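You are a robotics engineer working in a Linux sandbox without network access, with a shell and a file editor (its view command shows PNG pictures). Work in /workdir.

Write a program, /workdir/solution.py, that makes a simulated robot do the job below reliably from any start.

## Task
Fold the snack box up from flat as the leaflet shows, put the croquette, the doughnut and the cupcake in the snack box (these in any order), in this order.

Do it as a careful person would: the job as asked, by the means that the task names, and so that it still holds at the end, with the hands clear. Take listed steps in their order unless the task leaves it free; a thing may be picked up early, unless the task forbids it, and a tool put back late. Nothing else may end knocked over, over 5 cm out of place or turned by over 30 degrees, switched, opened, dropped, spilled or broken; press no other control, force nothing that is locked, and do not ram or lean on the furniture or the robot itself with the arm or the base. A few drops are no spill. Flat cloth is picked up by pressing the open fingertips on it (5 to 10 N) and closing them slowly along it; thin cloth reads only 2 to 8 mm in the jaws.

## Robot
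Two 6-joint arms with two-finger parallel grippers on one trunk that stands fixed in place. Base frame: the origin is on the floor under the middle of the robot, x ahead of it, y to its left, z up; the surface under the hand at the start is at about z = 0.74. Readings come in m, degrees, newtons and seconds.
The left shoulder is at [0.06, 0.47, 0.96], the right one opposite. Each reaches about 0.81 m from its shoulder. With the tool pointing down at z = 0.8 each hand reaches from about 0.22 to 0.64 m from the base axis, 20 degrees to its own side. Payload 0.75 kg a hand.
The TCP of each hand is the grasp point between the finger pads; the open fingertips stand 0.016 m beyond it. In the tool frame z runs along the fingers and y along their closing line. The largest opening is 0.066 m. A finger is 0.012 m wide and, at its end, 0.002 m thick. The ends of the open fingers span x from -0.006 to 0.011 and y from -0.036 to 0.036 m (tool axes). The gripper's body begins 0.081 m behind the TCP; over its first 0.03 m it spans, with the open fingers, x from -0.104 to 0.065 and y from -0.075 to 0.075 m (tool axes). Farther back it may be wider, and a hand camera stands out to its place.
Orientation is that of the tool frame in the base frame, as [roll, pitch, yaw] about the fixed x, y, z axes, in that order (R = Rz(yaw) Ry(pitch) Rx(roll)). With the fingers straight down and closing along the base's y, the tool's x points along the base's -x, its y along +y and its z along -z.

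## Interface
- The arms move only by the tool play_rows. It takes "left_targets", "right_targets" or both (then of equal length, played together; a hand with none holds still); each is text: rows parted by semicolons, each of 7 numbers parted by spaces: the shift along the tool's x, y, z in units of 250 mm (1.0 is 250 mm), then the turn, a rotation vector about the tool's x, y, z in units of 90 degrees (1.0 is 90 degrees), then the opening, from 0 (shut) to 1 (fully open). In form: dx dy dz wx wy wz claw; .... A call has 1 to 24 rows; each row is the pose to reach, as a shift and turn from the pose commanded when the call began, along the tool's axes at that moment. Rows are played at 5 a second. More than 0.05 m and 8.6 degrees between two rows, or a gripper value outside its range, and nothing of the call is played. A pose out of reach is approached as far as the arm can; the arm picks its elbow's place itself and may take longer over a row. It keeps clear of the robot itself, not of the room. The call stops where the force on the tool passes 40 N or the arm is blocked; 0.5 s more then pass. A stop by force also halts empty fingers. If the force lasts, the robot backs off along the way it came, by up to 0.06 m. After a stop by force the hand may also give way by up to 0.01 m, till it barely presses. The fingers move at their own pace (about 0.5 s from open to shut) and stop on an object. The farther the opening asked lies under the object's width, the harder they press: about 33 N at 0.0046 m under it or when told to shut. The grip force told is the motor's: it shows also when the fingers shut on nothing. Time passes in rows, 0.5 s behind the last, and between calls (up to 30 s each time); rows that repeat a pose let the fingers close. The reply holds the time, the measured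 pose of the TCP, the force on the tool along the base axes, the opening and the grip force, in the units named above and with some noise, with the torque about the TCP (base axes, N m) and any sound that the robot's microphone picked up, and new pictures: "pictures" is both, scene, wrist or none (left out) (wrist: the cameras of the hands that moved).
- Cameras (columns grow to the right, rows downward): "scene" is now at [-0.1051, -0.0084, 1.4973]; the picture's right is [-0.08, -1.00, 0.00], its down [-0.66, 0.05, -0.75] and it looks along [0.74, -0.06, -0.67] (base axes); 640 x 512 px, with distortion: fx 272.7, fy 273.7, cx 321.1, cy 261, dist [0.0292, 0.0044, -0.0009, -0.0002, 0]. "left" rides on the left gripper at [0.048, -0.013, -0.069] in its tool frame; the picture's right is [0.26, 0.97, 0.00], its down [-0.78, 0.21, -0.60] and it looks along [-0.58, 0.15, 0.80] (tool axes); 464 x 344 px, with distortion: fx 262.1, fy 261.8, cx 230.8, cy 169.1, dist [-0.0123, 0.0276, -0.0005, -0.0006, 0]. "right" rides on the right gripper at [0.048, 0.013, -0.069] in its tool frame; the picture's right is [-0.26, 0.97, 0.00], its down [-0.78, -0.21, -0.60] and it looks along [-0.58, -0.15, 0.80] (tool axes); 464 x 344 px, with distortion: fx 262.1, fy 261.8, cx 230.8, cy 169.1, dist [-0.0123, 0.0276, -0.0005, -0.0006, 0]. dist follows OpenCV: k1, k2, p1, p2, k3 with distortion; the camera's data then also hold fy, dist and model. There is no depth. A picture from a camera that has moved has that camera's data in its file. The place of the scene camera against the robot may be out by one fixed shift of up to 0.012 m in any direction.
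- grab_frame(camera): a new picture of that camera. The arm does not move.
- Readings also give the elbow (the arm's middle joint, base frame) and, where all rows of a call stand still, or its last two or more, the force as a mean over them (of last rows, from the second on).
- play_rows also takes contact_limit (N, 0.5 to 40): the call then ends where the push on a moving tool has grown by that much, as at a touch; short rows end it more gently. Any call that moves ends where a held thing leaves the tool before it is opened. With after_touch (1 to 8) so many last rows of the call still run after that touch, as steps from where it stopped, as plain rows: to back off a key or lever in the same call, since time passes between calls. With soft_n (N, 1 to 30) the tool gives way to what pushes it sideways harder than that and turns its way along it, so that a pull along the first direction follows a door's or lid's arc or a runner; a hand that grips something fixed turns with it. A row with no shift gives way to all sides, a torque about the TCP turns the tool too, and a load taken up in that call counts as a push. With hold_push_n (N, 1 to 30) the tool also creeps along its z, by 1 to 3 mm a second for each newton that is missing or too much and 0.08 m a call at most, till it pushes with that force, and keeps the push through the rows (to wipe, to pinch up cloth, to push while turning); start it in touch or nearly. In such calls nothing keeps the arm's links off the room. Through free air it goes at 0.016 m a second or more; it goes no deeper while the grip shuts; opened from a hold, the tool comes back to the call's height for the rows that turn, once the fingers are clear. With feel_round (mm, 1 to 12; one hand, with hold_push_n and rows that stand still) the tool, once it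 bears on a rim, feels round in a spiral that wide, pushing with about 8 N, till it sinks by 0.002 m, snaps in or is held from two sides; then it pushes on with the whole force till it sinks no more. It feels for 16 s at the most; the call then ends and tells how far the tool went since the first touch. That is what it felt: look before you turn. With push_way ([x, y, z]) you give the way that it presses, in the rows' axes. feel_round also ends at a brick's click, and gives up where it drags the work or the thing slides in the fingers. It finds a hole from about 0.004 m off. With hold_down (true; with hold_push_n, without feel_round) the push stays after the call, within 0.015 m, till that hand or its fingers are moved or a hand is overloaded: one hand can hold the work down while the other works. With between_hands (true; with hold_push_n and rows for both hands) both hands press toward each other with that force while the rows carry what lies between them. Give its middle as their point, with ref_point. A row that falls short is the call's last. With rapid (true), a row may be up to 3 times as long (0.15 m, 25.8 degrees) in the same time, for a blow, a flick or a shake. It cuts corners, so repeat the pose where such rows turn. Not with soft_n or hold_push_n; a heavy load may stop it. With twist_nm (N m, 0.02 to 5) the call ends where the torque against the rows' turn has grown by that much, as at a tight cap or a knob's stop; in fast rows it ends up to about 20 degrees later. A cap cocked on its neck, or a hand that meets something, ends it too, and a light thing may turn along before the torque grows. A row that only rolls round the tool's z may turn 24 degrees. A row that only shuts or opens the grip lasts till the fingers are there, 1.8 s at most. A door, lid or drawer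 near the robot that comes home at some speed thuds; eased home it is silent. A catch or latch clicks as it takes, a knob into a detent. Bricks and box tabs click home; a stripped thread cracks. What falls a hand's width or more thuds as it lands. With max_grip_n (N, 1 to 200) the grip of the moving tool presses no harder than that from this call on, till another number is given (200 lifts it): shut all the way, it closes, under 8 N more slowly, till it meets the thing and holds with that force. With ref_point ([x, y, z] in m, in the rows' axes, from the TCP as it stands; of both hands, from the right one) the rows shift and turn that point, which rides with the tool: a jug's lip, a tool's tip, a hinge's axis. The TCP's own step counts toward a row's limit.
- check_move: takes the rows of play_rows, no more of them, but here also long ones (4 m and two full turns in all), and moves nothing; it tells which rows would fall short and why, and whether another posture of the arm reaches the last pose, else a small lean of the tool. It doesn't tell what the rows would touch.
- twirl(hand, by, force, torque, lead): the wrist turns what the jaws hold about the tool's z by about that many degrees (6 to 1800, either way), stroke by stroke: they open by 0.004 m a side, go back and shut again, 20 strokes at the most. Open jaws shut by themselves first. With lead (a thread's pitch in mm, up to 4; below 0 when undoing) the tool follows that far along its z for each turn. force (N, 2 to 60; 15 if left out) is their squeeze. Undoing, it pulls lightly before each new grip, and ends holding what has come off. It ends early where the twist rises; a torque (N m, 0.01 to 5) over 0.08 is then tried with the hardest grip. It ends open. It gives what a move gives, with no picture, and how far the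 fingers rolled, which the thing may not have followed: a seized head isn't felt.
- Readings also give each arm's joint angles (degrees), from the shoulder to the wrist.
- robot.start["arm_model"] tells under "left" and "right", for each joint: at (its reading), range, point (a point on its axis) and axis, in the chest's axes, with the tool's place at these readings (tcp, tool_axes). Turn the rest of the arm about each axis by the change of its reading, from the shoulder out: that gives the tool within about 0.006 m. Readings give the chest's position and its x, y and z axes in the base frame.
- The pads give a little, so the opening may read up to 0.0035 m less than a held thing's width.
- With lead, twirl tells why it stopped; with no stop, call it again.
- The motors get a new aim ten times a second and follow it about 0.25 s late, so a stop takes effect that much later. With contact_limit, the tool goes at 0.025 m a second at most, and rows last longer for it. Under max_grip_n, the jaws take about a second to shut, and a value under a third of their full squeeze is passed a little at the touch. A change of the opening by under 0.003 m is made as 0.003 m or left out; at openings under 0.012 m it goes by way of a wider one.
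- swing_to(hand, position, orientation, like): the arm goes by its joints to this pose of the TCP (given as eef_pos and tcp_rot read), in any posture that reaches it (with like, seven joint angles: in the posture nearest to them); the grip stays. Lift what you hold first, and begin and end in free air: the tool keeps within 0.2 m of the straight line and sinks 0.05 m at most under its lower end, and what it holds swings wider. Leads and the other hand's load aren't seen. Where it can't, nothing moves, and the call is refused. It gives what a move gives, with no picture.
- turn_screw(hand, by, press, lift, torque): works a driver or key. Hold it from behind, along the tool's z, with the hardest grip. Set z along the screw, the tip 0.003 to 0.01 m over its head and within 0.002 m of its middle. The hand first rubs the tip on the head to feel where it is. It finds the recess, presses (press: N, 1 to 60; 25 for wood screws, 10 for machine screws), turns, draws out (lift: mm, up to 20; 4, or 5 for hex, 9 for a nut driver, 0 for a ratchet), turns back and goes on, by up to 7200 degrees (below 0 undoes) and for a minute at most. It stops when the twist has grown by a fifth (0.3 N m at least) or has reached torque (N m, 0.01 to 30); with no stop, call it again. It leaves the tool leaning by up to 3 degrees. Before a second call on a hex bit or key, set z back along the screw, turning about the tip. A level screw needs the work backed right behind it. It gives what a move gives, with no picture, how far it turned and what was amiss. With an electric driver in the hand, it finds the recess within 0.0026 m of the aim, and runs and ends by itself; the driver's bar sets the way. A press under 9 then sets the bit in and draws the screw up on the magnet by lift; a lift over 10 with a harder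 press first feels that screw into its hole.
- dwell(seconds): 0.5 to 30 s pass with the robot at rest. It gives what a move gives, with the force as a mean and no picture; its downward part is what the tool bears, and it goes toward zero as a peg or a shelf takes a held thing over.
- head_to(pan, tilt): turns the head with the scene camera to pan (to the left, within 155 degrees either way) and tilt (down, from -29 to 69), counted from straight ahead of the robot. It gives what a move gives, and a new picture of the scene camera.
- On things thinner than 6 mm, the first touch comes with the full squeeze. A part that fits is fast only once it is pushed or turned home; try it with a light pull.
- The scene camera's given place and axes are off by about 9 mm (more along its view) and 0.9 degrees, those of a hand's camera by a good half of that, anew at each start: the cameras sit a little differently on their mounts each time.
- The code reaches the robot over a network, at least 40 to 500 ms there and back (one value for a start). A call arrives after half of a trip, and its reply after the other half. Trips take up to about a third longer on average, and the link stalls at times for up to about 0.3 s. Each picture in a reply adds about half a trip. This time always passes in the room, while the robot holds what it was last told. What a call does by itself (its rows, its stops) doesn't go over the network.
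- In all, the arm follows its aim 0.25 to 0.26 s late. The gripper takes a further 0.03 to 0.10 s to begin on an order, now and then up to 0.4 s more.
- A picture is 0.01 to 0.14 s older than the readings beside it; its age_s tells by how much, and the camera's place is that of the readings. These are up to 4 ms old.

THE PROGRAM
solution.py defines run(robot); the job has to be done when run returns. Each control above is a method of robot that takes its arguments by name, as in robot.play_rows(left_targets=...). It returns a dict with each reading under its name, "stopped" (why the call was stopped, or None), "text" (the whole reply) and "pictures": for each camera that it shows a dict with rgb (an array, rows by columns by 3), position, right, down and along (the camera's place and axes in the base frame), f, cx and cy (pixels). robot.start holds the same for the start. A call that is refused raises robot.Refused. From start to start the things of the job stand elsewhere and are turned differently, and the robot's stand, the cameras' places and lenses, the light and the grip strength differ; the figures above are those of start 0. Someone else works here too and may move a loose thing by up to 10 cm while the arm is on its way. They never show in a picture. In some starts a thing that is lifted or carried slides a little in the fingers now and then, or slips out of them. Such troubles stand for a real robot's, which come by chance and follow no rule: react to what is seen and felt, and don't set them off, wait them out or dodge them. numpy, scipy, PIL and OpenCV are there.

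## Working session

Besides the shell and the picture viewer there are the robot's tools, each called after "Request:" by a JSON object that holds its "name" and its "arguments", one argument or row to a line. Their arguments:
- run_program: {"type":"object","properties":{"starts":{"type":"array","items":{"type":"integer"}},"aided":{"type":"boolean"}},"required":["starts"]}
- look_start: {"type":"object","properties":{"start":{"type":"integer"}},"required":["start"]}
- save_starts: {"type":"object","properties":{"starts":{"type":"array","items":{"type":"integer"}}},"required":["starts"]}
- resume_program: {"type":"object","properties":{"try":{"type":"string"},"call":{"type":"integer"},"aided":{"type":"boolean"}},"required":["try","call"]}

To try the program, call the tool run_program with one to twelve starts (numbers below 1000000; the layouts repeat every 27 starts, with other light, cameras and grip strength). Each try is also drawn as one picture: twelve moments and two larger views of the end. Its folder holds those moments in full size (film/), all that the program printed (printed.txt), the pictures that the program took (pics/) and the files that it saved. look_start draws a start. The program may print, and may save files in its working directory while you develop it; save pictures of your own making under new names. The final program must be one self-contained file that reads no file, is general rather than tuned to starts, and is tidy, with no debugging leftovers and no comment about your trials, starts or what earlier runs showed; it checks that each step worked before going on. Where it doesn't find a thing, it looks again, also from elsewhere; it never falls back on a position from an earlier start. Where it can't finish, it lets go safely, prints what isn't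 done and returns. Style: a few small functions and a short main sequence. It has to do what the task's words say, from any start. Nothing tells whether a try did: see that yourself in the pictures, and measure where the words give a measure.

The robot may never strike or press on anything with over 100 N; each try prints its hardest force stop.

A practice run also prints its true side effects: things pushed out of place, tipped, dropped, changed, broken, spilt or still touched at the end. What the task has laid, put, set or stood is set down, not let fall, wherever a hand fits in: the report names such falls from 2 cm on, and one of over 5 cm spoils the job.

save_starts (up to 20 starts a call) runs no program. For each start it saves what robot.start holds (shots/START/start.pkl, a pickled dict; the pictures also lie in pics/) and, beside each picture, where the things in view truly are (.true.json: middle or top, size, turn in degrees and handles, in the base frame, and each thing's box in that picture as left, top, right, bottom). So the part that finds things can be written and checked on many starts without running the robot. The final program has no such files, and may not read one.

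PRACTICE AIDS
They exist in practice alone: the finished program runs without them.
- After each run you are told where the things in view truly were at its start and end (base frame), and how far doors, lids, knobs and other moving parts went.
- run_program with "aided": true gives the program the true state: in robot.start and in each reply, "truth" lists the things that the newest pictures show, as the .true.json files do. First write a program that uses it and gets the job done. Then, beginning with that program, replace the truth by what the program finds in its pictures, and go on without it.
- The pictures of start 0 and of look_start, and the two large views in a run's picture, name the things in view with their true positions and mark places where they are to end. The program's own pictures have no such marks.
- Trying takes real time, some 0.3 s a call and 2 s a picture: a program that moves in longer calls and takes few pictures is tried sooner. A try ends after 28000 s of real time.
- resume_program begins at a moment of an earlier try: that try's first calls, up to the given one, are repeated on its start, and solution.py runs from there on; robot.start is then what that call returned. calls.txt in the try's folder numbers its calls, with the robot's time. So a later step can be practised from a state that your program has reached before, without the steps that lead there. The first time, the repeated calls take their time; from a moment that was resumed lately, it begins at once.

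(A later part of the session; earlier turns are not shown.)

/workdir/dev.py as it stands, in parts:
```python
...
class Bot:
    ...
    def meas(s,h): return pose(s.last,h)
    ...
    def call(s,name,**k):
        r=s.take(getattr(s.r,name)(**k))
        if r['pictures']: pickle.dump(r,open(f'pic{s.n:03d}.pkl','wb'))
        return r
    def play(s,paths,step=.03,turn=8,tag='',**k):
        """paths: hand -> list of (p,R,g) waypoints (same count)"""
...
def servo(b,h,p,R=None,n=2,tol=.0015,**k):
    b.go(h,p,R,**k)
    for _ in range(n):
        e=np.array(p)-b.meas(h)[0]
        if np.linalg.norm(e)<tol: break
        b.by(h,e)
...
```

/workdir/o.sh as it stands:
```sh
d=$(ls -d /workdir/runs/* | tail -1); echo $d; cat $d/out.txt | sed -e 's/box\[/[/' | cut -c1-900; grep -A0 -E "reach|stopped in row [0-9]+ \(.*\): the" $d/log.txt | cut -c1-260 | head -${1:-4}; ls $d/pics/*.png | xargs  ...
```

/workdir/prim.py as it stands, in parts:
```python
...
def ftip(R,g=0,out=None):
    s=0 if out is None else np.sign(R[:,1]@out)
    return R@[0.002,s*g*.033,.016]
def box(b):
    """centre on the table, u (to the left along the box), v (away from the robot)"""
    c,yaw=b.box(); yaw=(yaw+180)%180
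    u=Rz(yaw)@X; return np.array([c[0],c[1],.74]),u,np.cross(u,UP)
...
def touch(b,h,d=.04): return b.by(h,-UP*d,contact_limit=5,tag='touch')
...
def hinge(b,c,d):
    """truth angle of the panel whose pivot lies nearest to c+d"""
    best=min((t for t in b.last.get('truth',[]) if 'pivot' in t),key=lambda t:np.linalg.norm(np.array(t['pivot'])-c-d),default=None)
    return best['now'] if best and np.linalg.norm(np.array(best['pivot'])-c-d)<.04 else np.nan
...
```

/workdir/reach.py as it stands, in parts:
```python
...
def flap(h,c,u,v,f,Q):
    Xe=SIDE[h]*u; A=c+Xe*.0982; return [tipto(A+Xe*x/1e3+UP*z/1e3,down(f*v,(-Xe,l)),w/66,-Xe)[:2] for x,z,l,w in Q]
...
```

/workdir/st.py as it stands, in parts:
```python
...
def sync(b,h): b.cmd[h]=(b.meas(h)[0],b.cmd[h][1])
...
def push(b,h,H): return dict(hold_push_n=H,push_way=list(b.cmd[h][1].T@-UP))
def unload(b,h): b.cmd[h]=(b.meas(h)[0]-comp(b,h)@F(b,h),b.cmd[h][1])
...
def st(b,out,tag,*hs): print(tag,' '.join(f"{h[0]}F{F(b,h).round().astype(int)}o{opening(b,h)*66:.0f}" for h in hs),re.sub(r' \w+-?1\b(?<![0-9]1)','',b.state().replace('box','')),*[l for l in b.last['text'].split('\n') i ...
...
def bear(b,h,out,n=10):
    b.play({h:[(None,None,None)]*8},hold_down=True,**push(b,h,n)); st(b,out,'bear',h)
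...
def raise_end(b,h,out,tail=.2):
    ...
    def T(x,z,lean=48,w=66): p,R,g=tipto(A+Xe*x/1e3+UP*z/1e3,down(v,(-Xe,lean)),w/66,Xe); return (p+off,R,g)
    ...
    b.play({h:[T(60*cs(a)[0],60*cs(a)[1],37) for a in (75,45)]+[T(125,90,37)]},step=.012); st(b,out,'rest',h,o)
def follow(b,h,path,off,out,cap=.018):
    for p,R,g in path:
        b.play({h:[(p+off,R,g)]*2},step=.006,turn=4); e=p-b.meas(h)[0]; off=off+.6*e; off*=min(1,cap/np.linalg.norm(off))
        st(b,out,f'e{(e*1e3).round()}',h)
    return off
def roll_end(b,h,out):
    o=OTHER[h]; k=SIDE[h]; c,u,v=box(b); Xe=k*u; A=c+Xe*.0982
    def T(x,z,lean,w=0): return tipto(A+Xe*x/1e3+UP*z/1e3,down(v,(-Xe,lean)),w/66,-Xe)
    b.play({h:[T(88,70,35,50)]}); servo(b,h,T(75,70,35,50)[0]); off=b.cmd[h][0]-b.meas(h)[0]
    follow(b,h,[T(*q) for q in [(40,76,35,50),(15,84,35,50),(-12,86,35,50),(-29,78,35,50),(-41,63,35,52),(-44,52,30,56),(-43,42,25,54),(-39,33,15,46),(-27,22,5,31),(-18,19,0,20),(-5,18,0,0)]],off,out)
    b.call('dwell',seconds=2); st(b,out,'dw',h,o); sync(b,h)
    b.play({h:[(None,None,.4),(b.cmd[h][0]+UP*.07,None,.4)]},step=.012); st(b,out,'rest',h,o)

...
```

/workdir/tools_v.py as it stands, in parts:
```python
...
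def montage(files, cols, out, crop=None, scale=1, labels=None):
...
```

Request:
{"name": "resume_program", "arguments": {
  "try": "047_start16",
  "call": 234,
  "aided": true
}}

```text
start 16: the program ran to its end; ended at 424 s after 40 calls; force stops 0; side effects: snack box front is still touched; snack box left inner is still touched; picture: runs/052_start16/film.png
truly, at the start (base frame, m): snack box middle [0.371, 0.198, 0.741], turned 84.0 degrees; croquette middle [0.377, -0.23, 0.759], turned 78.0 degrees; snack box inside top [0.367, 0.199, 0.743], turned 84.0 degrees; doughnut middle [0.46, -0.247, 0.756], turned 78.0 degrees; cupcake middle [0.546, -0.265, 0.763], turned 78.0 degrees; snack box left outer wall middle [0.357, 0.077, 0.741], turned to 0.0 degrees (shut 90.0, open 0.0); snack box back wall middle [0.281, 0.209, 0.741], turned to 0.0 degrees (shut 90.0, open 0.0); snack box left back ear middle [0.268, 0.085, 0.741], turned to 0.0 degrees (shut 90.0, open 0.0); snack box left wall top middle [0.354, 0.05, 0.741], turned to 0.0 degrees (shut 90.0, open 0.0); snack box left inner wall middle [0.351, 0.023, 0.741], turned to 0.0 degrees (shut 90.0, open 0.0); snack box front wall middle [0.461, 0.188, 0.741], turned to 0.0 degrees (shut 90.0, open 0.0); snack box left front ear middle [0.446, 0.065, 0.741], turned to 0.0 degrees (shut 90.0, open 0.0); snack box right outer wall middle [0.385, 0.32, 0.741], turned to 0.0 degrees (shut 90.0, open 0.0); snack box right back ear middle [0.296, 0.332, 0.741], turned to 0.0 degrees (shut 90.0, open 0.0); cake tray middle [0.46, -0.247, 0.746], turned 78.0 degrees; snack box right wall top middle [0.388, 0.347, 0.741], turned to 0.0 degrees (shut 90.0, open 0.0)
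truly, at the end (base frame, m): snack box middle [0.389, 0.097, 0.749], turned 87.0 degrees; croquette middle [0.377, -0.23, 0.759], turned 78.0 degrees; snack box inside top [0.386, 0.098, 0.751], turned 87.0 degrees; doughnut middle [0.46, -0.247, 0.756], turned 78.0 degrees; cupcake middle [0.546, -0.265, 0.763], turned 78.0 degrees; snack box front wall middle [0.461, 0.093, 0.765], turned to 83.7 degrees (shut 90.0, open 0.0); snack box left inner wall middle [0.392, -0.009, 0.827], turned to 1.3 degrees (shut 90.0, open 0.0); snack box left wall top middle [0.389, -0.007, 0.8], turned to 1.6 degrees (shut 90.0, open 0.0); snack box left back ear middle [0.342, 0.004, 0.785], turned to 87.1 degrees (shut 90.0, open 0.0); snack box left outer wall middle [0.386, -0.004, 0.773], turned to 83.1 degrees (shut 90.0, open 0.0); snack box left front ear middle [0.426, -0.001, 0.77], turned to 88.4 degrees (shut 90.0, open 0.0); snack box right front ear middle [0.468, 0.217, 0.764], turned to -0.7 degrees (shut 90.0, open 0.0); snack box back wall middle [0.319, 0.102, 0.781], turned to 72.7 degrees (shut 90.0, open 0.0); snack box right outer wall middle [0.397, 0.22, 0.75], turned to 0.9 degrees (shut 90.0, open 0.0); snack box right wall top middle [0.398, 0.247, 0.75], turned to 1.3 degrees (shut 90.0, open 0.0); snack box right inner wall middle [0.4, 0.274, 0.752], turned to 1.0 degrees (shut 90.0, open 0.0)
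truly, parts that move: snack box left outer wall turns from 90 (shut) to 0 (open) degrees: 0 at the start, 0 to 93.6 on the way, 83.1 at the end; snack box back wall turns from 90 (shut) to 0 (open) degrees: 0 at the start, 0 to 76.6 on the way, 72.7 at the end; snack box left back ear turns from 90 (shut) to 0 (open) degrees: 0 at the start, 0 to 101.8 on the way, 87.1 at the end; snack box left wall top turns from 90 (shut) to 0 (open) degrees: 0 at the start, 0 to 8.2 on the way, 1.6 at the end; snack box left inner wall turns from 90 (shut) to 0 (open) degrees: 0 at the start, 0 to 7 on the way, 1.3 at the end; snack box front wall turns from 90 (shut) to 0 (open) degrees: 0 at the start, 0 to 83.7 on the way, 83.7 at the end; snack box left front ear turns from 90 (shut) to 0 (open) degrees: 0 at the start, 0 to 106 on the way, 88.4 at the end; snack box right outer wall turns from 90 (shut) to 0 (open) degrees: 0 at the start, 0 to 2.2 on the way, 0.9 at the end
```

```bash
cd /workdir; ./o.sh | tail -n +6
```

```text
bear lF[-3  4 10]o2 [0.385, 0.096, 0.743] y87 F78 B77 lfe83 lbe74 lo10 lt6 li5
e[-3.  5. 13.] rF[ 3  0 -4]o66 [0.385, 0.096, 0.744] y88 t2 F79 B77 lfe83 lbe74 lo16 lt8 li7
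e[1. 5. 8.] rF[ 0 -4 -3]o66 [0.385, 0.096, 0.744] y88 t2 F79 B77 lfe83 lbe74 lo32 lt8 li6
e[-2.  1. -4.] rF[-1 -4  0]o66 [0.385, 0.096, 0.743] y88 t2 F79 B74 lfe83 lbe77 lo56 lt6 li5
e[-1. -2. -6.] rF[-3 -6  0]o66 [0.385, 0.096, 0.742] y88 t0 F77 B74 lfe85 lbe84 lo73 lt6 li5
e[-1. -1. -4.] rF[-3 -5  1]o66 [0.385, 0.096, 0.742] y88 t0 F77 B74 lfe88 lbe88 lo85 lt6 li4
e[-2.  1. -2.] rF[-2 -6  2]o66 [0.385, 0.096, 0.742] y88 t0 F77 B74 lfe97 lbe96 lo92 lt6 li4
rest rF[ 3  2 -1]o66 lF[-3  5 11]o2 [0.386, 0.095, 0.742] y88 t0 F77 B74 lfe83 lbe74 lo49
e[ 1.  1. -0.] rF[-1 -3  0]o50 [0.386, 0.095, 0.742] y88 t0 F77 B74 lfe83 lbe74 lo49
e[-0.  0. -0.] rF[-3 -3  1]o50 [0.386, 0.094, 0.742] y88 t0 F77 B74 lfe83 lbe74 lo49
e[-1.  3.  1.] rF[-4 -4  1]o50 [0.386, 0.094, 0.742] y88 t0 F77 B73 lfe83 lbe79 lo61
e[-2.  1.  0.] rF[-3 -4  2]o50 [0.386, 0.094, 0.742] y88 t0 F77 B73 lfe85 lbe84 lo75
e[ -2.  -7. -15.] rF[-3 -4 13]o52 [0.386, 0.094, 0.741] y88 t0 F77 B73 lfe106 lbe102 lo94
e[-0.  5.  9.] rF[-2 -4  0]o55 [0.386, 0.094, 0.742] y88 t0 F77 B73 lfe83 lbe80 lo65
e[-2.  4.  5.] rF[-3 -5  0]o55 [0.386, 0.094, 0.742] y88 t0 F77 B73 lfe83 lbe80 lo64
e[-4.  4.  3.] rF[-3 -7  0]o46 [0.386, 0.094, 0.742] y88 t0 F77 B73 lfe85 lbe84 lo73
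e[-4.  2. -0.] rF[-2 -8  1]o31 [0.386, 0.094, 0.742] y88 t0 F77 B73 lfe88 lbe87 lo84
e[-4.  2. -1.] rF[-3 -9  1]o20 [0.386, 0.094, 0.741] y88 t0 F77 B73 lfe89 lbe89 lo88
e[-3.  1. -1.] rF[ 5  1 10]o5 [0.389, 0.098, 0.741] y86 t0 F77 B73 lfe90 lbe90 lo90
dw rF[5 0 8]o5 lF[-3  4 11]o2 [0.389, 0.098, 0.741] y86 t0 F77 B73 lfe90 lbe90 lo90
rest rF[ 1 -1 -2]o27 lF[-1  4 10]o2 [0.389, 0.097, 0.749] y87 t7 F84 B73 lfe88 lbe87 lo83 lt2
283_scene.png 305_scene.png 324_scene.png 
```

```bash
cd /workdir; grep -n "rest\|^#1[5-9]\|^#2[0-2]" runs/052_start16/log.txt | cut -c1-150 | head -12; tail -n +250 runs/052_start16/calls.txt | cut -c1-60 | head -8; python3 - <<'E'
s=open('st.py').read()
a=s.index("    b.play({h:[T(88,70,35,50)]})"); z=s.index("    b.call('dwell',seconds=2); st(b,out,'dw'")
s=s[:a]+"""    b.play({h:[T(110,45,35,50)]}); servo(b,h,T(110,45,35,50)[0]); touch(b,h,.03); p,R=b.meas(h); dz=(p+ftip(R,50/66,Xe))[2]-.74; A=A+UP*dz; print('dz',dz,file=out)
    sync(b,h); servo(b,h,T(75,50,35,50)[0]); off=b.cmd[h][0]-b.meas(h)[0]
    follow(b,h,[T(*q) for q in [(45,58,35,50),(15,76,35,50),(-10,82,35,50),(-26,76,35,50),(-38,63,35,52),(-42,52,30,56),(-41,42,25,54),(-38,33,15,46),(-27,22,5,31),(-18,19,0,20),(-5,18,0,0)]],off,out)
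"""+s[z:]
open('st.py','w').write(s)
E
```

```text
15:#15  l:[463 113 774] e[3 2 0] F[-5  6 11] o2 r:[379 -44 815] e[  1 -11 -14] F[ 0 -4 -3] o66 | box[0.385, 0.096, 0.744] y88 t2 F79 B77 lfe83 lbe74 r
16:#16  l:[463 112 774] e[3 1 0] F[-3  5 10] o2 r:[382 -21 832] e[ 3 -9 -7] F[-1 -4  0] o66 | box[0.385, 0.096, 0.743] y88 t2 F79 B74 lfe83 lbe77 rfe-
17:#17  l:[463 113 774] e[3 2 0] F[-2  6 11] o2 r:[383  -1 838] e[ 4 -7 -2] F[-3 -6  0] o66 | box[0.385, 0.096, 0.742] y88 t0 F77 B74 lfe85 lbe84 rfe-
18:#18  l:[463 113 774] e[3 2 0] F[-3  6 11] o2 r:[384  14 836] e[ 4 -7 -1] F[-3 -5  1] o66 | box[0.385, 0.096, 0.742] y88 t0 F77 B74 lfe88 lbe88 rfe-
19:#19  l:[463 112 774] e[3 1 0] F[-3  4 10] o2 r:[386  23 834] e[ 6 -8  0] F[-2 -6  2] o66 | box[0.385, 0.096, 0.742] y88 t0 F77 B74 lfe97 lbe96 rfe-
20:#21  l:[463 112 774] e[3 1 0] F[-3  5 11] o2 r:[ 374 -107  858] e[-2  3 -4] F[ 3  2 -1] o66 | box[0.386, 0.095, 0.742] y88 t0 F77 B74 lfe83 lbe74 r
250 388.5 s play_rows
251 389.9 s play_rows
252 391.3 s play_rows
253 392.6 s play_rows
254 395.2 s dwell
255 398.6 s play_rows
256 398.7 s grab_frame
257 399.9 s play_rows
```

```bash
cd /workdir; cat > solution.py <<'E'
import sys; sys.path.insert(0,'/workdir')
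from st import *
def run(robot):
    b=Bot(robot); out=open('out.txt','w'); b.g={'left':0,'right':1}
    b.pic('scene'); roll_end(b,'right',out); b.pic('scene','right')
E
```

```text
(no output)
```

Request:
{"name": "resume_program", "arguments": {
  "try": "052_start16",
  "call": 255,
  "aided": true
}}

```text
start 16: the program ran to its end; ended at 429 s after 24 calls; force stops 0; side effects: snack box front is still touched; snack box left inner is still touched; picture: runs/053_start16/film.png
truly, at the start (base frame, m): snack box middle [0.371, 0.198, 0.741], turned 84.0 degrees; croquette middle [0.377, -0.23, 0.759], turned 78.0 degrees; snack box inside top [0.367, 0.199, 0.743], turned 84.0 degrees; doughnut middle [0.46, -0.247, 0.756], turned 78.0 degrees; cupcake middle [0.546, -0.265, 0.763], turned 78.0 degrees; snack box left outer wall middle [0.357, 0.077, 0.741], turned to 0.0 degrees (shut 90.0, open 0.0); snack box back wall middle [0.281, 0.209, 0.741], turned to 0.0 degrees (shut 90.0, open 0.0); snack box left back ear middle [0.268, 0.085, 0.741], turned to 0.0 degrees (shut 90.0, open 0.0); snack box left wall top middle [0.354, 0.05, 0.741], turned to 0.0 degrees (shut 90.0, open 0.0); snack box left inner wall middle [0.351, 0.023, 0.741], turned to 0.0 degrees (shut 90.0, open 0.0); snack box front wall middle [0.461, 0.188, 0.741], turned to 0.0 degrees (shut 90.0, open 0.0); snack box left front ear middle [0.446, 0.065, 0.741], turned to 0.0 degrees (shut 90.0, open 0.0); snack box right outer wall middle [0.385, 0.32, 0.741], turned to 0.0 degrees (shut 90.0, open 0.0); snack box right back ear middle [0.296, 0.332, 0.741], turned to 0.0 degrees (shut 90.0, open 0.0); cake tray middle [0.46, -0.247, 0.746], turned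 78.0 degrees; snack box right wall top middle [0.388, 0.347, 0.741], turned to 0.0 degrees (shut 90.0, open 0.0)
truly, at the end (base frame, m): snack box middle [0.389, 0.097, 0.746], turned 87.0 degrees; croquette middle [0.377, -0.231, 0.759], turned 78.0 degrees; snack box inside top [0.385, 0.097, 0.748], turned 87.0 degrees; doughnut middle [0.46, -0.247, 0.756], turned 78.0 degrees; cupcake middle [0.546, -0.265, 0.763], turned 78.0 degrees; snack box front wall middle [0.461, 0.093, 0.765], turned to 81.1 degrees (shut 90.0, open 0.0); snack box left inner wall middle [0.389, -0.011, 0.824], turned to 2.1 degrees (shut 90.0, open 0.0); snack box left wall top middle [0.387, -0.009, 0.797], turned to 2.6 degrees (shut 90.0, open 0.0); snack box left back ear middle [0.341, 0.003, 0.779], turned to 86.6 degrees (shut 90.0, open 0.0); snack box left outer wall middle [0.385, -0.005, 0.77], turned to 81.4 degrees (shut 90.0, open 0.0); snack box left front ear middle [0.427, -0.001, 0.77], turned to 87.8 degrees (shut 90.0, open 0.0); snack box right front ear middle [0.468, 0.217, 0.764], turned to -0.7 degrees (shut 90.0, open 0.0); snack box right outer wall middle [0.396, 0.219, 0.746], turned to 0.9 degrees (shut 90.0, open 0.0); snack box back wall middle [0.318, 0.101, 0.774], turned to 73.0 degrees (shut 90.0, open 0.0); snack box right wall top middle [0.398, 0.247, 0.747], turned to 1.3 degrees (shut 90.0, open 0.0); snack box right inner wall middle [0.399, 0.273, 0.748], turned to 1.0 degrees (shut 90.0, open 0.0)
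truly, parts that move: snack box left outer wall turns from 90 (shut) to 0 (open) degrees: 0 at the start, 0 to 92.3 on the way, 81.4 at the end; snack box back wall turns from 90 (shut) to 0 (open) degrees: 0 at the start, 0 to 76.6 on the way, 73 at the end; snack box left back ear turns from 90 (shut) to 0 (open) degrees: 0 at the start, 0 to 97.3 on the way, 86.6 at the end; snack box left wall top turns from 90 (shut) to 0 (open) degrees: 0 at the start, -1.5 to 8.2 on the way, 2.6 at the end; snack box left inner wall turns from 90 (shut) to 0 (open) degrees: 0 at the start, -0.7 to 7 on the way, 2.1 at the end; snack box front wall turns from 90 (shut) to 0 (open) degrees: 0 at the start, 0 to 81.1 on the way, 81.1 at the end; snack box left front ear turns from 90 (shut) to 0 (open) degrees: 0 at the start, 0 to 99.2 on the way, 87.8 at the end; snack box right outer wall turns from 90 (shut) to 0 (open) degrees: 0 at the start, 0 to 2.2 on the way, 0.9 at the end
```

```bash
cd /workdir; ./o.sh
```

```text
/workdir/runs/053_start16
dz 0.013257652120927
e[ -2.  -2. -11.] rF[-3 -3  1]o50 [0.386, 0.094, 0.742] y88 t0 F77 B74 lfe83 lbe74 lo49
e[-2. -1. -3.] rF[-4 -3 -1]o50 [0.386, 0.094, 0.742] y88 t0 F77 B74 lfe83 lbe74 lo50
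e[-2.  2. -1.] rF[-3 -3  0]o50 [0.386, 0.094, 0.742] y88 t0 F77 B73 lfe83 lbe80 lo64
e[-1.  2. -1.] rF[-3 -4  1]o50 [0.386, 0.094, 0.742] y88 t0 F77 B73 lfe85 lbe84 lo74 lt2
e[-2.  0. -1.] rF[-3 -4  2]o53 [0.386, 0.094, 0.741] y88 t0 F77 B73 lfe87 lbe87 lo82 lt2
e[ -5.  -6. -11.] rF[-3 -4  9]o55 [0.386, 0.094, 0.741] y88 t0 F77 B73 lfe90 lbe90 lo90
e[-3. -1.  4.] rF[ 1 -2  2]o53 [0.386, 0.094, 0.742] y88 t0 F77 B73 lfe87 lbe86 lo81
e[-0.  5.  7.] rF[-2 -6  1]o46 [0.386, 0.094, 0.742] y88 t0 F77 B73 lfe85 lbe84 lo74
e[-1.  4.  2.] rF[-3 -8  1]o32 [0.386, 0.093, 0.742] y88 t0 F77 B73 lfe88 lbe87 lo82
e[-3.  1.  0.] rF[-2 -8  1]o20 [0.386, 0.093, 0.741] y88 t0 F77 B73 lfe90 lbe90 lo90
e[-3.  2. -1.] rF[ 2 -3  9]o3 [0.389, 0.098, 0.741] y87 t0 F77 B73 lfe90 lbe90 lo90 lt-2
dw rF[ 2 -4  9]o3 lF[-1  5 11]o2 [0.389, 0.098, 0.741] y87 t0 F77 B73 lfe90 lbe90 lo90 lt-2
rest rF[ 0 -1 -2]o27 lF[-1  4 10]o2 [0.389, 0.097, 0.746] y87 t4 F81 B73 lfe88 lbe87 lo81 lt3 li2
306_scene.png 329_scene.png 330_right.png 
```

```bash
cd /workdir; python3 - <<'E'
s=open('st.py').read()
a=s.index("    b.play({h:[T(110,45,35,50)]})"); z=s.index("off=b.cmd[h][0]-b.meas(h)[0]\n    follow(b,h,[T(*q)")
s=s[:a]+"    A=A-UP*.006; b.play({h:[T(90,60,35,50)]}); servo(b,h,T(72,52,35,50)[0]); "+s[z:]
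open('st.py','w').write(s)
E
```

```text
(no output)
```

Request:
{"name": "resume_program", "arguments": {
  "try": "052_start16",
  "call": 255,
  "aided": true
}}

```text
start 16: the program ran to its end; ended at 424 s after 20 calls; force stops 0; side effects: snack box front is still touched; snack box left inner is still touched; picture: runs/054_start16/film.png
truly, at the start (base frame, m): snack box middle [0.371, 0.198, 0.741], turned 84.0 degrees; croquette middle [0.377, -0.23, 0.759], turned 78.0 degrees; snack box inside top [0.367, 0.199, 0.743], turned 84.0 degrees; doughnut middle [0.46, -0.247, 0.756], turned 78.0 degrees; cupcake middle [0.546, -0.265, 0.763], turned 78.0 degrees; snack box left outer wall middle [0.357, 0.077, 0.741], turned to 0.0 degrees (shut 90.0, open 0.0); snack box back wall middle [0.281, 0.209, 0.741], turned to 0.0 degrees (shut 90.0, open 0.0); snack box left back ear middle [0.268, 0.085, 0.741], turned to 0.0 degrees (shut 90.0, open 0.0); snack box left wall top middle [0.354, 0.05, 0.741], turned to 0.0 degrees (shut 90.0, open 0.0); snack box left inner wall middle [0.351, 0.023, 0.741], turned to 0.0 degrees (shut 90.0, open 0.0); snack box front wall middle [0.461, 0.188, 0.741], turned to 0.0 degrees (shut 90.0, open 0.0); snack box left front ear middle [0.446, 0.065, 0.741], turned to 0.0 degrees (shut 90.0, open 0.0); snack box right outer wall middle [0.385, 0.32, 0.741], turned to 0.0 degrees (shut 90.0, open 0.0); snack box right back ear middle [0.296, 0.332, 0.741], turned to 0.0 degrees (shut 90.0, open 0.0); cake tray middle [0.46, -0.247, 0.746], turned 78.0 degrees; snack box right wall top middle [0.388, 0.347, 0.741], turned to 0.0 degrees (shut 90.0, open 0.0)
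truly, at the end (base frame, m): snack box middle [0.38, 0.089, 0.741], turned 87.0 degrees; croquette middle [0.377, -0.23, 0.759], turned 78.0 degrees; snack box inside top [0.376, 0.089, 0.743], turned 87.0 degrees; doughnut middle [0.46, -0.247, 0.756], turned 78.0 degrees; cupcake middle [0.546, -0.265, 0.763], turned 78.0 degrees; snack box left inner wall middle [0.375, -0.003, 0.796], turned to 72.2 degrees (shut 90.0, open 0.0); snack box front wall middle [0.452, 0.085, 0.765], turned to 77.2 degrees (shut 90.0, open 0.0); snack box left wall top middle [0.373, -0.027, 0.789], turned to 32.6 degrees (shut 90.0, open 0.0); snack box left outer wall middle [0.374, -0.019, 0.764], turned to 67.3 degrees (shut 90.0, open 0.0); snack box left back ear middle [0.331, -0.007, 0.77], turned to 82.8 degrees (shut 90.0, open 0.0); snack box right front ear middle [0.459, 0.209, 0.764], turned to -0.7 degrees (shut 90.0, open 0.0); snack box right outer wall middle [0.387, 0.211, 0.742], turned to 0.9 degrees (shut 90.0, open 0.0); snack box back wall middle [0.308, 0.093, 0.765], turned to 76.6 degrees (shut 90.0, open 0.0); snack box right wall top middle [0.389, 0.238, 0.742], turned to 1.3 degrees (shut 90.0, open 0.0); snack box right inner wall middle [0.39, 0.265, 0.744], turned to 1.0 degrees (shut 90.0, open 0.0); snack box right back ear middle [0.315, 0.217, 0.764], turned to -1.1 degrees (shut 90.0, open 0.0)
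truly, parts that move: snack box left outer wall turns from 90 (shut) to 0 (open) degrees: 0 at the start, 0 to 96.4 on the way, 67.3 at the end; snack box back wall turns from 90 (shut) to 0 (open) degrees: 0 at the start, 0 to 76.6 on the way, 76.6 at the end; snack box left back ear turns from 90 (shut) to 0 (open) degrees: 0 at the start, 0 to 112.4 on the way, 82.8 at the end; snack box left wall top turns from 90 (shut) to 0 (open) degrees: 0 at the start, 0 to 51.4 on the way, 32.6 at the end; snack box left inner wall turns from 90 (shut) to 0 (open) degrees: 0 at the start, 0 to 94.2 on the way, 72.2 at the end; snack box front wall turns from 90 (shut) to 0 (open) degrees: 0 at the start, 0 to 78.1 on the way, 77.2 at the end; snack box left front ear turns from 90 (shut) to 0 (open) degrees: 0 at the start, 0 to 124.2 on the way, 83.1 at the end; snack box right outer wall turns from 90 (shut) to 0 (open) degrees: 0 at the start, 0 to 1 on the way, 0.9 at the end
```

```bash
cd /workdir; ./o.sh
```

```text
/workdir/runs/054_start16
e[-1.  1.  0.] rF[-3 -3  1]o50 [0.386, 0.095, 0.742] y88 t0 F77 B74 lfe83 lbe76 lo54
e[-1.  2.  2.] rF[-2 -5  0]o50 [0.386, 0.094, 0.742] y88 t0 F77 B73 lfe85 lbe84 lo74 lt2 li2
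e[-2.  1.  0.] rF[-3 -4  1]o50 [0.386, 0.094, 0.742] y88 t0 F77 B73 lfe90 lbe91 lo91 lt4 li4
e[-3.  2. -0.] rF[-2 -6  2]o50 [0.386, 0.094, 0.742] y88 t0 F77 B73 lfe113 lbe106 lo95 lt14 li11
e[-3.  1. -3.] rF[-2 -5  3]o53 [0.386, 0.094, 0.741] y88 t0 F77 B73 lfe119 lbe109 lo96 lt39 li12
e[-5. -1. -5.] rF[-2 -7  8]o56 [0.386, 0.094, 0.741] y88 t0 F77 B74 lfe124 lbe112 lo96 lt51 li16
e[ -8.  -1. -10.] rF[-3 -9 11]o53 [0.386, 0.094, 0.741] y88 t0 F77 B75 lfe123 lbe112 lo96 lt44 li36
e[-14.  -0. -18.] rF[ -3 -12  21]o46 [0.386, 0.094, 0.741] y88 t0 F77 B75 lfe121 lbe112 lo96 lt39 li48
e[-20.  -5. -29.] rF[ 0 -7 28]o35 [0.386, 0.094, 0.741] y88 t0 F77 B76 lfe117 lbe109 lo95 lt30 li64
e[-21.  -6. -33.] rF[ 2 -5 25]o31 [0.386, 0.094, 0.741] y88 t0 F77 B76 lfe113 lbe106 lo94 lt14 li85
e[-22.  -8. -34.] rF[ 7  2 30]o30 [0.386, 0.094, 0.741] y88 t0 F77 B76 lfe111 lbe104 lo94 lt9 li91
dw rF[ 5 -1 31]o29 lF[-3  5 12]o2 [0.386, 0.094, 0.741] y88 t0 F78 B76 lfe110 lbe103 lo93 lt7 li94
rest rF[ 1  1 -1]o26 lF[-2  2 10]o2 [0.38, 0.089, 0.741] y87 t0 F77 B77 lfe83 lbe83 lo67 lt33 li72
307_scene.png 326_scene.png 327_right.png 
```

```bash
cd /workdir
cat >> st.py <<'E'
def upright(b,h,out,to=92):
    c,u,v=box(b); o=SIDE[h]*v; a=hinge(b,c,o*.066); H=c+o*.0664+UP*.0015; Q=rv(np.cross(o,UP),to-a); sync(b,h); p,R=b.cmd[h]
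    b.go(h,H+Q@(p-H),Q@R,turn=4); bear(b,h,out)
E
cat > solution.py <<'E'
import sys; sys.path.insert(0,'/workdir')
from st import *
def run(robot):
    b=Bot(robot); out=open('out.txt','w'); b.g={'left':0,'right':0}
    b.pic('scene'); upright(b,'left',out); raise_end(b,'right',out); roll_end(b,'right',out); b.pic('scene','right')
E
sed -i 's/cap=.018/cap=.014/' st.py
```

```text
(no output)
```

Request:
{"name": "resume_program", "arguments": {
  "try": "047_start16",
  "call": 234,
  "aided": true
}}

```text
start 16: the program ran to its end; ended at 427 s after 41 calls; force stops 0; side effects: snack box front is still touched; snack box left inner is still touched; picture: runs/055_start16/film.png
truly, at the start (base frame, m): snack box middle [0.371, 0.198, 0.741], turned 84.0 degrees; croquette middle [0.377, -0.23, 0.759], turned 78.0 degrees; snack box inside top [0.367, 0.199, 0.743], turned 84.0 degrees; doughnut middle [0.46, -0.247, 0.756], turned 78.0 degrees; cupcake middle [0.546, -0.265, 0.763], turned 78.0 degrees; snack box left outer wall middle [0.357, 0.077, 0.741], turned to 0.0 degrees (shut 90.0, open 0.0); snack box back wall middle [0.281, 0.209, 0.741], turned to 0.0 degrees (shut 90.0, open 0.0); snack box left back ear middle [0.268, 0.085, 0.741], turned to 0.0 degrees (shut 90.0, open 0.0); snack box left wall top middle [0.354, 0.05, 0.741], turned to 0.0 degrees (shut 90.0, open 0.0); snack box left inner wall middle [0.351, 0.023, 0.741], turned to 0.0 degrees (shut 90.0, open 0.0); snack box front wall middle [0.461, 0.188, 0.741], turned to 0.0 degrees (shut 90.0, open 0.0); snack box left front ear middle [0.446, 0.065, 0.741], turned to 0.0 degrees (shut 90.0, open 0.0); snack box right outer wall middle [0.385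, 0.32, 0.741], turned to 0.0 degrees (shut 90.0, open 0.0); snack box right back ear middle [0.296, 0.332, 0.741], turned to 0.0 degrees (shut 90.0, open 0.0); cake tray middle [0.46, -0.247, 0.746], turned 78.0 degrees; snack box right wall top middle [0.388, 0.347, 0.741], turned to 0.0 degrees (shut 90.0, open 0.0)
truly, at the end (base frame, m): snack box middle [0.38, 0.088, 0.741], turned 89.0 degrees; croquette middle [0.377, -0.23, 0.759], turned 78.0 degrees; snack box inside top [0.376, 0.088, 0.743], turned 89.0 degrees; doughnut middle [0.46, -0.247, 0.756], turned 78.0 degrees; cupcake middle [0.546, -0.265, 0.763], turned 78.0 degrees; snack box front wall middle [0.446, 0.087, 0.766], turned to 92.0 degrees (shut 90.0, open 0.0); snack box left inner wall middle [0.379, 0.003, 0.796], turned to 75.1 degrees (shut 90.0, open 0.0); snack box left wall top middle [0.378, -0.021, 0.792], turned to 26.2 degrees (shut 90.0, open 0.0); snack box left outer wall middle [0.378, -0.016, 0.765], turned to 75.8 degrees (shut 90.0, open 0.0); snack box left back ear middle [0.337, -0.008, 0.769], turned to 86.3 degrees (shut 90.0, open 0.0); snack box right front ear middle [0.449, 0.211, 0.764], turned to -0.8 degrees (shut 90.0, open 0.0); snack box back wall middle [0.309, 0.09, 0.765], turned to 79.9 degrees (shut 90.0, open 0.0); snack box right outer wall middle [0.383, 0.211, 0.742], turned to 0.7 degrees (shut 90.0, open 0.0); snack box right wall top middle [0.383, 0.238, 0.742], turned to 1.2 degrees (shut 90.0, open 0.0); snack box right back ear middle [0.312, 0.214, 0.764], turned to -1.1 degrees (shut 90.0, open 0.0); snack box right inner wall middle [0.384, 0.265, 0.743], turned to 0.8 degrees (shut 90.0, open 0.0)
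truly, parts that move: snack box left outer wall turns from 90 (shut) to 0 (open) degrees: 0 at the start, -1.3 to 90.7 on the way, 75.8 at the end; snack box back wall turns from 90 (shut) to 0 (open) degrees: 0 at the start, 0 to 82.5 on the way, 79.9 at the end; snack box left back ear turns from 90 (shut) to 0 (open) degrees: 0 at the start, 0 to 97.3 on the way, 86.3 at the end; snack box left wall top turns from 90 (shut) to 0 (open) degrees: 0 at the start, 0 to 51.1 on the way, 26.2 at the end; snack box left inner wall turns from 90 (shut) to 0 (open) degrees: 0 at the start, 0 to 123.8 on the way, 75.1 at the end; snack box front wall turns from 90 (shut) to 0 (open) degrees: 0 at the start, 0 to 92.1 on the way, 92 at the end; snack box left front ear turns from 90 (shut) to 0 (open) degrees: 0 at the start, 0 to 90.1 on the way, 89.7 at the end; snack box right outer wall turns from 90 (shut) to 0 (open) degrees: 0 at the start, 0 to 2.2 on the way, 0.7 at the end
```

```bash
cd /workdir; ./o.sh
```

```text
/workdir/runs/055_start16
bear lF[-3  4 13]o2 [0.378, 0.091, 0.741] y89 t0 F92 B77 lfe83 lbe74
tilted rF[ 3  2 -1]o66 lF[ 0  0 -3]o2 [0.379, 0.095, 0.762] y89 t10 F85 B77 lfe83 lbe74 ro2
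low rF[-2 -2  2]o66 lF[ 0  0 -1]o2 [0.38, 0.095, 0.763] y89 t11 F85 B77 lfe83 lbe74 ro2
down rF[-3 -1 -2]o66 lF[-5  6 10]o2 [0.38, 0.093, 0.741] y89 t0 F91 B77 lfe83 lbe74 lo10 lt8 li7
bear lF[-3  5 11]o2 [0.38, 0.093, 0.741] y89 t0 F91 B77 lfe83 lbe74 lo10 lt8 li7
e[ 1.  6. 12.] rF[-1 -4 -3]o66 [0.38, 0.093, 0.741] y89 t0 F91 B77 lfe84 lbe74 lo15 lt11 li10
e[-2.  4.  9.] rF[ 0 -2 -3]o66 [0.381, 0.093, 0.741] y89 t0 F92 B77 lfe88 lbe74 lo33 lt8 li7
e[-3.  1. -1.] rF[-1 -4 -1]o66 [0.381, 0.093, 0.741] y89 t0 F92 B74 lfe89 lbe77 lo55 lt7 li5
e[-3. -1. -8.] rF[-2 -5  0]o66 [0.381, 0.093, 0.741] y89 t0 F92 B74 lfe89 lbe84 lo73 lt6 li5
e[-1. -2. -5.] rF[-2 -4  1]o66 [0.381, 0.093, 0.741] y89 t0 F92 B74 lfe89 lbe88 lo85 lt6 li5
e[-1.  2. -1.] rF[-4 -8  1]o66 [0.381, 0.093, 0.741] y89 t0 F92 B74 lfe90 lbe91 lo90 lt8 li5
rest rF[ 4  2 -1]o66 lF[-2  5  9]o2 [0.381, 0.093, 0.741] y89 t0 F92 B74 lfe90 lbe74 lo49
e[-0.  2.  1.] rF[-3 -3  2]o50 [0.381, 0.092, 0.741] y89 t0 F92 B74 lfe90 lbe76 lo54 lt2
e[-2.  0.  1.] rF[-3 -3  0]o50 [0.381, 0.092, 0.741] y89 t0 F92 B73 lfe90 lbe84 lo75 lt2 li2
e[-1.  2.  1.] rF[-3 -5  1]o50 [0.381, 0.092, 0.741] y89 t0 F92 B73 lfe90 lbe90 lo90 lt4 li3
e[-3.  3. -0.] rF[-3 -6  2]o50 [0.381, 0.092, 0.741] y89 t0 F92 B73 lfe90 lbe93 lo91 lt20 li13
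e[-3.  1. -1.] rF[-4 -7  4]o53 [0.381, 0.092, 0.741] y89 t0 F92 B74 lfe90 lbe97 lo91 lt45 li18
e[-6.  0. -4.] rF[-3 -6  5]o55 [0.381, 0.092, 0.741] y89 t0 F92 B74 lfe90 lbe96 lo91 lt40 li41
e[-8. -2. -6.] rF[ 1 -2  6]o53 [0.381, 0.092, 0.741] y89 t0 F92 B75 lfe90 lbe95 lo90 lt35 li62
e[-8. -2. -7.] rF[ 1 -2  7]o46 [0.381, 0.092, 0.741] y89 t0 F92 B76 lfe90 lbe93 lo90 lt28 li83
e[-11.  -1. -14.] rF[ 3 -7 15]o33 [0.381, 0.092, 0.741] y89 t0 F92 B77 lfe90 lbe89 lo89 lt24 li105
e[-12.  -1. -15.] rF[ 2 -3 16]o26 [0.381, 0.092, 0.741] y88 t0 F92 B79 lfe90 lbe89 lo89 lt30 li112
e[-12.  -2. -16.] rF[ 4 -3 17]o21 [0.381, 0.092, 0.741] y88 t0 F92 B80 lfe90 lbe89 lo89 lt35 li114
dw rF[ 2 -7 16]o10 lF[-3  4 11]o2 [0.381, 0.092, 0.741] y88 t0 F92 B82 lfe90 lbe90 lo91 lt51 li124
rest rF[ 0 -1 -2]o26 lF[-3  4 12]o2 [0.38, 0.088, 0.741] y89 t0 F92 B80 lfe90 lbe87 lo79 lt26 li76
283_scene.png 324_scene.png 325_right.png 
```

```bash
cd /workdir; tail -6 runs/055_start16/calls.txt
cat > solution.py <<'E'
import sys; sys.path.insert(0,'/workdir')
from st import *
def run(robot):
    b=Bot(robot); out=open('out.txt','w'); b.g={'left':0,'right':0}; h='right'
    b.pic('scene')
    for G,H in ((33,20),(20,26),(14,24),(9,20)):
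        b.play({h:[(None,None,0)]*10},max_grip_n=G,**push(b,h,H)); st(b,out,f'G{G} H{H} {b.meas(h)[0]} g{b.last[h+"_grip_force"]}',h)
    b.pic('right')
    unload(b,h); b.play({h:[(None,None,.4),(b.cmd[h][0]+UP*.07,None,.4)]},step=.012); st(b,out,'rest',h); b.pic('right')
E
```

```text
270 420.6 s play_rows
271 421.6 s play_rows
272 424.2 s dwell
273 426.2 s play_rows
274 426.3 s grab_frame
275 426.5 s grab_frame
```

Request:
{"name": "resume_program", "arguments": {
  "try": "055_start16",
  "call": 272,
  "aided": true
}}

```text
start 16: the program ran to its end; ended at 438 s after 8 calls; force stops 0; side effects: snack box front is still touched; snack box left inner is still touched; picture: runs/056_start16/film.png
truly, at the start (base frame, m): snack box middle [0.371, 0.198, 0.741], turned 84.0 degrees; croquette middle [0.377, -0.23, 0.759], turned 78.0 degrees; snack box inside top [0.367, 0.199, 0.743], turned 84.0 degrees; doughnut middle [0.46, -0.247, 0.756], turned 78.0 degrees; cupcake middle [0.546, -0.265, 0.763], turned 78.0 degrees; snack box left outer wall middle [0.357, 0.077, 0.741], turned to 0.0 degrees (shut 90.0, open 0.0); snack box back wall middle [0.281, 0.209, 0.741], turned to 0.0 degrees (shut 90.0, open 0.0); snack box left back ear middle [0.268, 0.085, 0.741], turned to 0.0 degrees (shut 90.0, open 0.0); snack box left wall top middle [0.354, 0.05, 0.741], turned to 0.0 degrees (shut 90.0, open 0.0); snack box left inner wall middle [0.351, 0.023, 0.741], turned to 0.0 degrees (shut 90.0, open 0.0); snack box front wall middle [0.461, 0.188, 0.741], turned to 0.0 degrees (shut 90.0, open 0.0); snack box left front ear middle [0.446, 0.065, 0.741], turned to 0.0 degrees (shut 90.0, open 0.0); snack box right outer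 wall middle [0.385, 0.32, 0.741], turned to 0.0 degrees (shut 90.0, open 0.0); snack box right back ear middle [0.296, 0.332, 0.741], turned to 0.0 degrees (shut 90.0, open 0.0); cake tray middle [0.46, -0.247, 0.746], turned 78.0 degrees; snack box right wall top middle [0.388, 0.347, 0.741], turned to 0.0 degrees (shut 90.0, open 0.0)
truly, at the end (base frame, m): snack box middle [0.381, 0.09, 0.741], turned 89.0 degrees; croquette middle [0.377, -0.23, 0.759], turned 78.0 degrees; snack box inside top [0.377, 0.09, 0.743], turned 89.0 degrees; doughnut middle [0.46, -0.247, 0.756], turned 78.0 degrees; cupcake middle [0.546, -0.265, 0.763], turned 78.0 degrees; snack box left wall top middle [0.379, -0.008, 0.792], turned to 46.5 degrees (shut 90.0, open 0.0); snack box front wall middle [0.447, 0.088, 0.766], turned to 92.0 degrees (shut 90.0, open 0.0); snack box left inner wall middle [0.379, 0.006, 0.774], turned to 105.2 degrees (shut 90.0, open 0.0); snack box left outer wall middle [0.379, -0.009, 0.766], turned to 88.0 degrees (shut 90.0, open 0.0); snack box left back ear middle [0.339, -0.005, 0.768], turned to 89.2 degrees (shut 90.0, open 0.0); snack box right front ear middle [0.45, 0.212, 0.764], turned to -0.7 degrees (shut 90.0, open 0.0); snack box back wall middle [0.312, 0.091, 0.765], turned to 82.9 degrees (shut 90.0, open 0.0); snack box right outer wall middle [0.384, 0.212, 0.742], turned to 0.6 degrees (shut 90.0, open 0.0); snack box right wall top middle [0.385, 0.239, 0.742], turned to 1.1 degrees (shut 90.0, open 0.0); snack box right back ear middle [0.314, 0.216, 0.764], turned to -1.1 degrees (shut 90.0, open 0.0); snack box right inner wall middle [0.386, 0.266, 0.743], turned to 0.8 degrees (shut 90.0, open 0.0)
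truly, parts that move: snack box left outer wall turns from 90 (shut) to 0 (open) degrees: 0 at the start, -1.3 to 90.7 on the way, 88 at the end; snack box back wall turns from 90 (shut) to 0 (open) degrees: 0 at the start, 0 to 83.3 on the way, 82.9 at the end; snack box left back ear turns from 90 (shut) to 0 (open) degrees: 0 at the start, 0 to 97.3 on the way, 89.2 at the end; snack box left wall top turns from 90 (shut) to 0 (open) degrees: 0 at the start, 0 to 59.8 on the way, 46.5 at the end; snack box left inner wall turns from 90 (shut) to 0 (open) degrees: 0 at the start, 0 to 123.8 on the way, 105.2 at the end; snack box front wall turns from 90 (shut) to 0 (open) degrees: 0 at the start, 0 to 92.1 on the way, 92 at the end; snack box left front ear turns from 90 (shut) to 0 (open) degrees: 0 at the start, 0 to 90.1 on the way, 89.9 at the end; snack box right outer wall turns from 90 (shut) to 0 (open) degrees: 0 at the start, 0 to 2.2 on the way, 0.6 at the end
```

```bash
cd /workdir; ./o.sh; grep -i "click\|sound" runs/056*/log.txt | cut -c1-300
```

```text
/workdir/runs/056_start16
G33 H20 [ 0.393 -0.003  0.78 ] g27.5 rF[ 0 -7 20]o10 [0.382, 0.092, 0.741] y88 t0 F92 B83 lfe90 lbe90 lo91 lt56 li122
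G20 H26 [ 0.393 -0.003  0.78 ] g19.8 rF[ -4 -14  27]o10 [0.382, 0.092, 0.741] y88 t0 F92 B83 lfe90 lbe90 lo90 lt59 li120
G14 H24 [ 0.392 -0.002  0.757] g14.0 rF[ 1 -4 19]o11 [0.382, 0.092, 0.741] y88 t0 F92 B83 lfe90 lbe90 lo90 lt60 li119
G9 H20 [ 0.392 -0.002  0.756] g9.9 rF[ 2 -4 21]o11 [0.382, 0.092, 0.741] y88 t0 F92 B83 lfe90 lbe90 lo90 lt60 li119
rest rF[ 1  2 -2]o26 [0.381, 0.09, 0.741] y89 t0 F92 B83 lbe89 lo88 lt46 li106
324_scene.png 329_right.png 331_right.png 
```

```bash
cd /workdir; python3 -c "
from tools_v import *
montage(['runs/056_start16/pics/329_right.png','runs/056_start16/pics/331_right.png'],2,'v/a.png',scale=1.5)"; python3 - <<'E'
import pickle
r=pickle.load(open('/workdir/runs/056_start16/rec.pkl','rb'))
for t in r[3][1]['truth']:
    if 'left' in t['name'] or 'back wall' in t['name']: print({k:v for k,v in t.items() if k not in('box','moves','shut_open')})
E
```

```text
{'name': 'snack box left outer wall', 'centre': [0.379, -0.006, 0.766], 'axis': [-1.0, 0.04, 0.0], 'pivot': [0.379, -0.006, 0.741], 'now': 90.4}
{'name': 'snack box left inner wall', 'centre': [0.379, 0.001, 0.769], 'handles': [[0.379, 0.001, 0.754]], 'axis': [-1.0, 0.04, 0.0], 'pivot': [0.379, 0.0, 0.793], 'now': 118.6}
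{'name': 'snack box left front ear', 'centre': [0.415, -0.004, 0.763], 'handles': [[0.39, -0.003, 0.758]], 'axis': [0.03, 0.0, -1.0], 'pivot': [0.444, -0.005, 0.766], 'now': 89.9}
{'name': 'snack box left wall top', 'centre': [0.379, -0.002, 0.791], 'axis': [-1.0, 0.04, 0.0], 'pivot': [0.379, -0.005, 0.789], 'now': 59.8}
{'name': 'snack box left back ear', 'centre': [0.339, -0.001, 0.768], 'handles': [[0.364, -0.002, 0.766]], 'axis': [-0.12, 0.0, 0.99], 'pivot': [0.309, 0.0, 0.766], 'now': 89.9}
{'name': 'snack box back wall', 'centre': [0.313, 0.095, 0.765], 'axis': [0.04, 1.0, 0.0], 'pivot': [0.316, 0.095, 0.741], 'now': 83.3}
```

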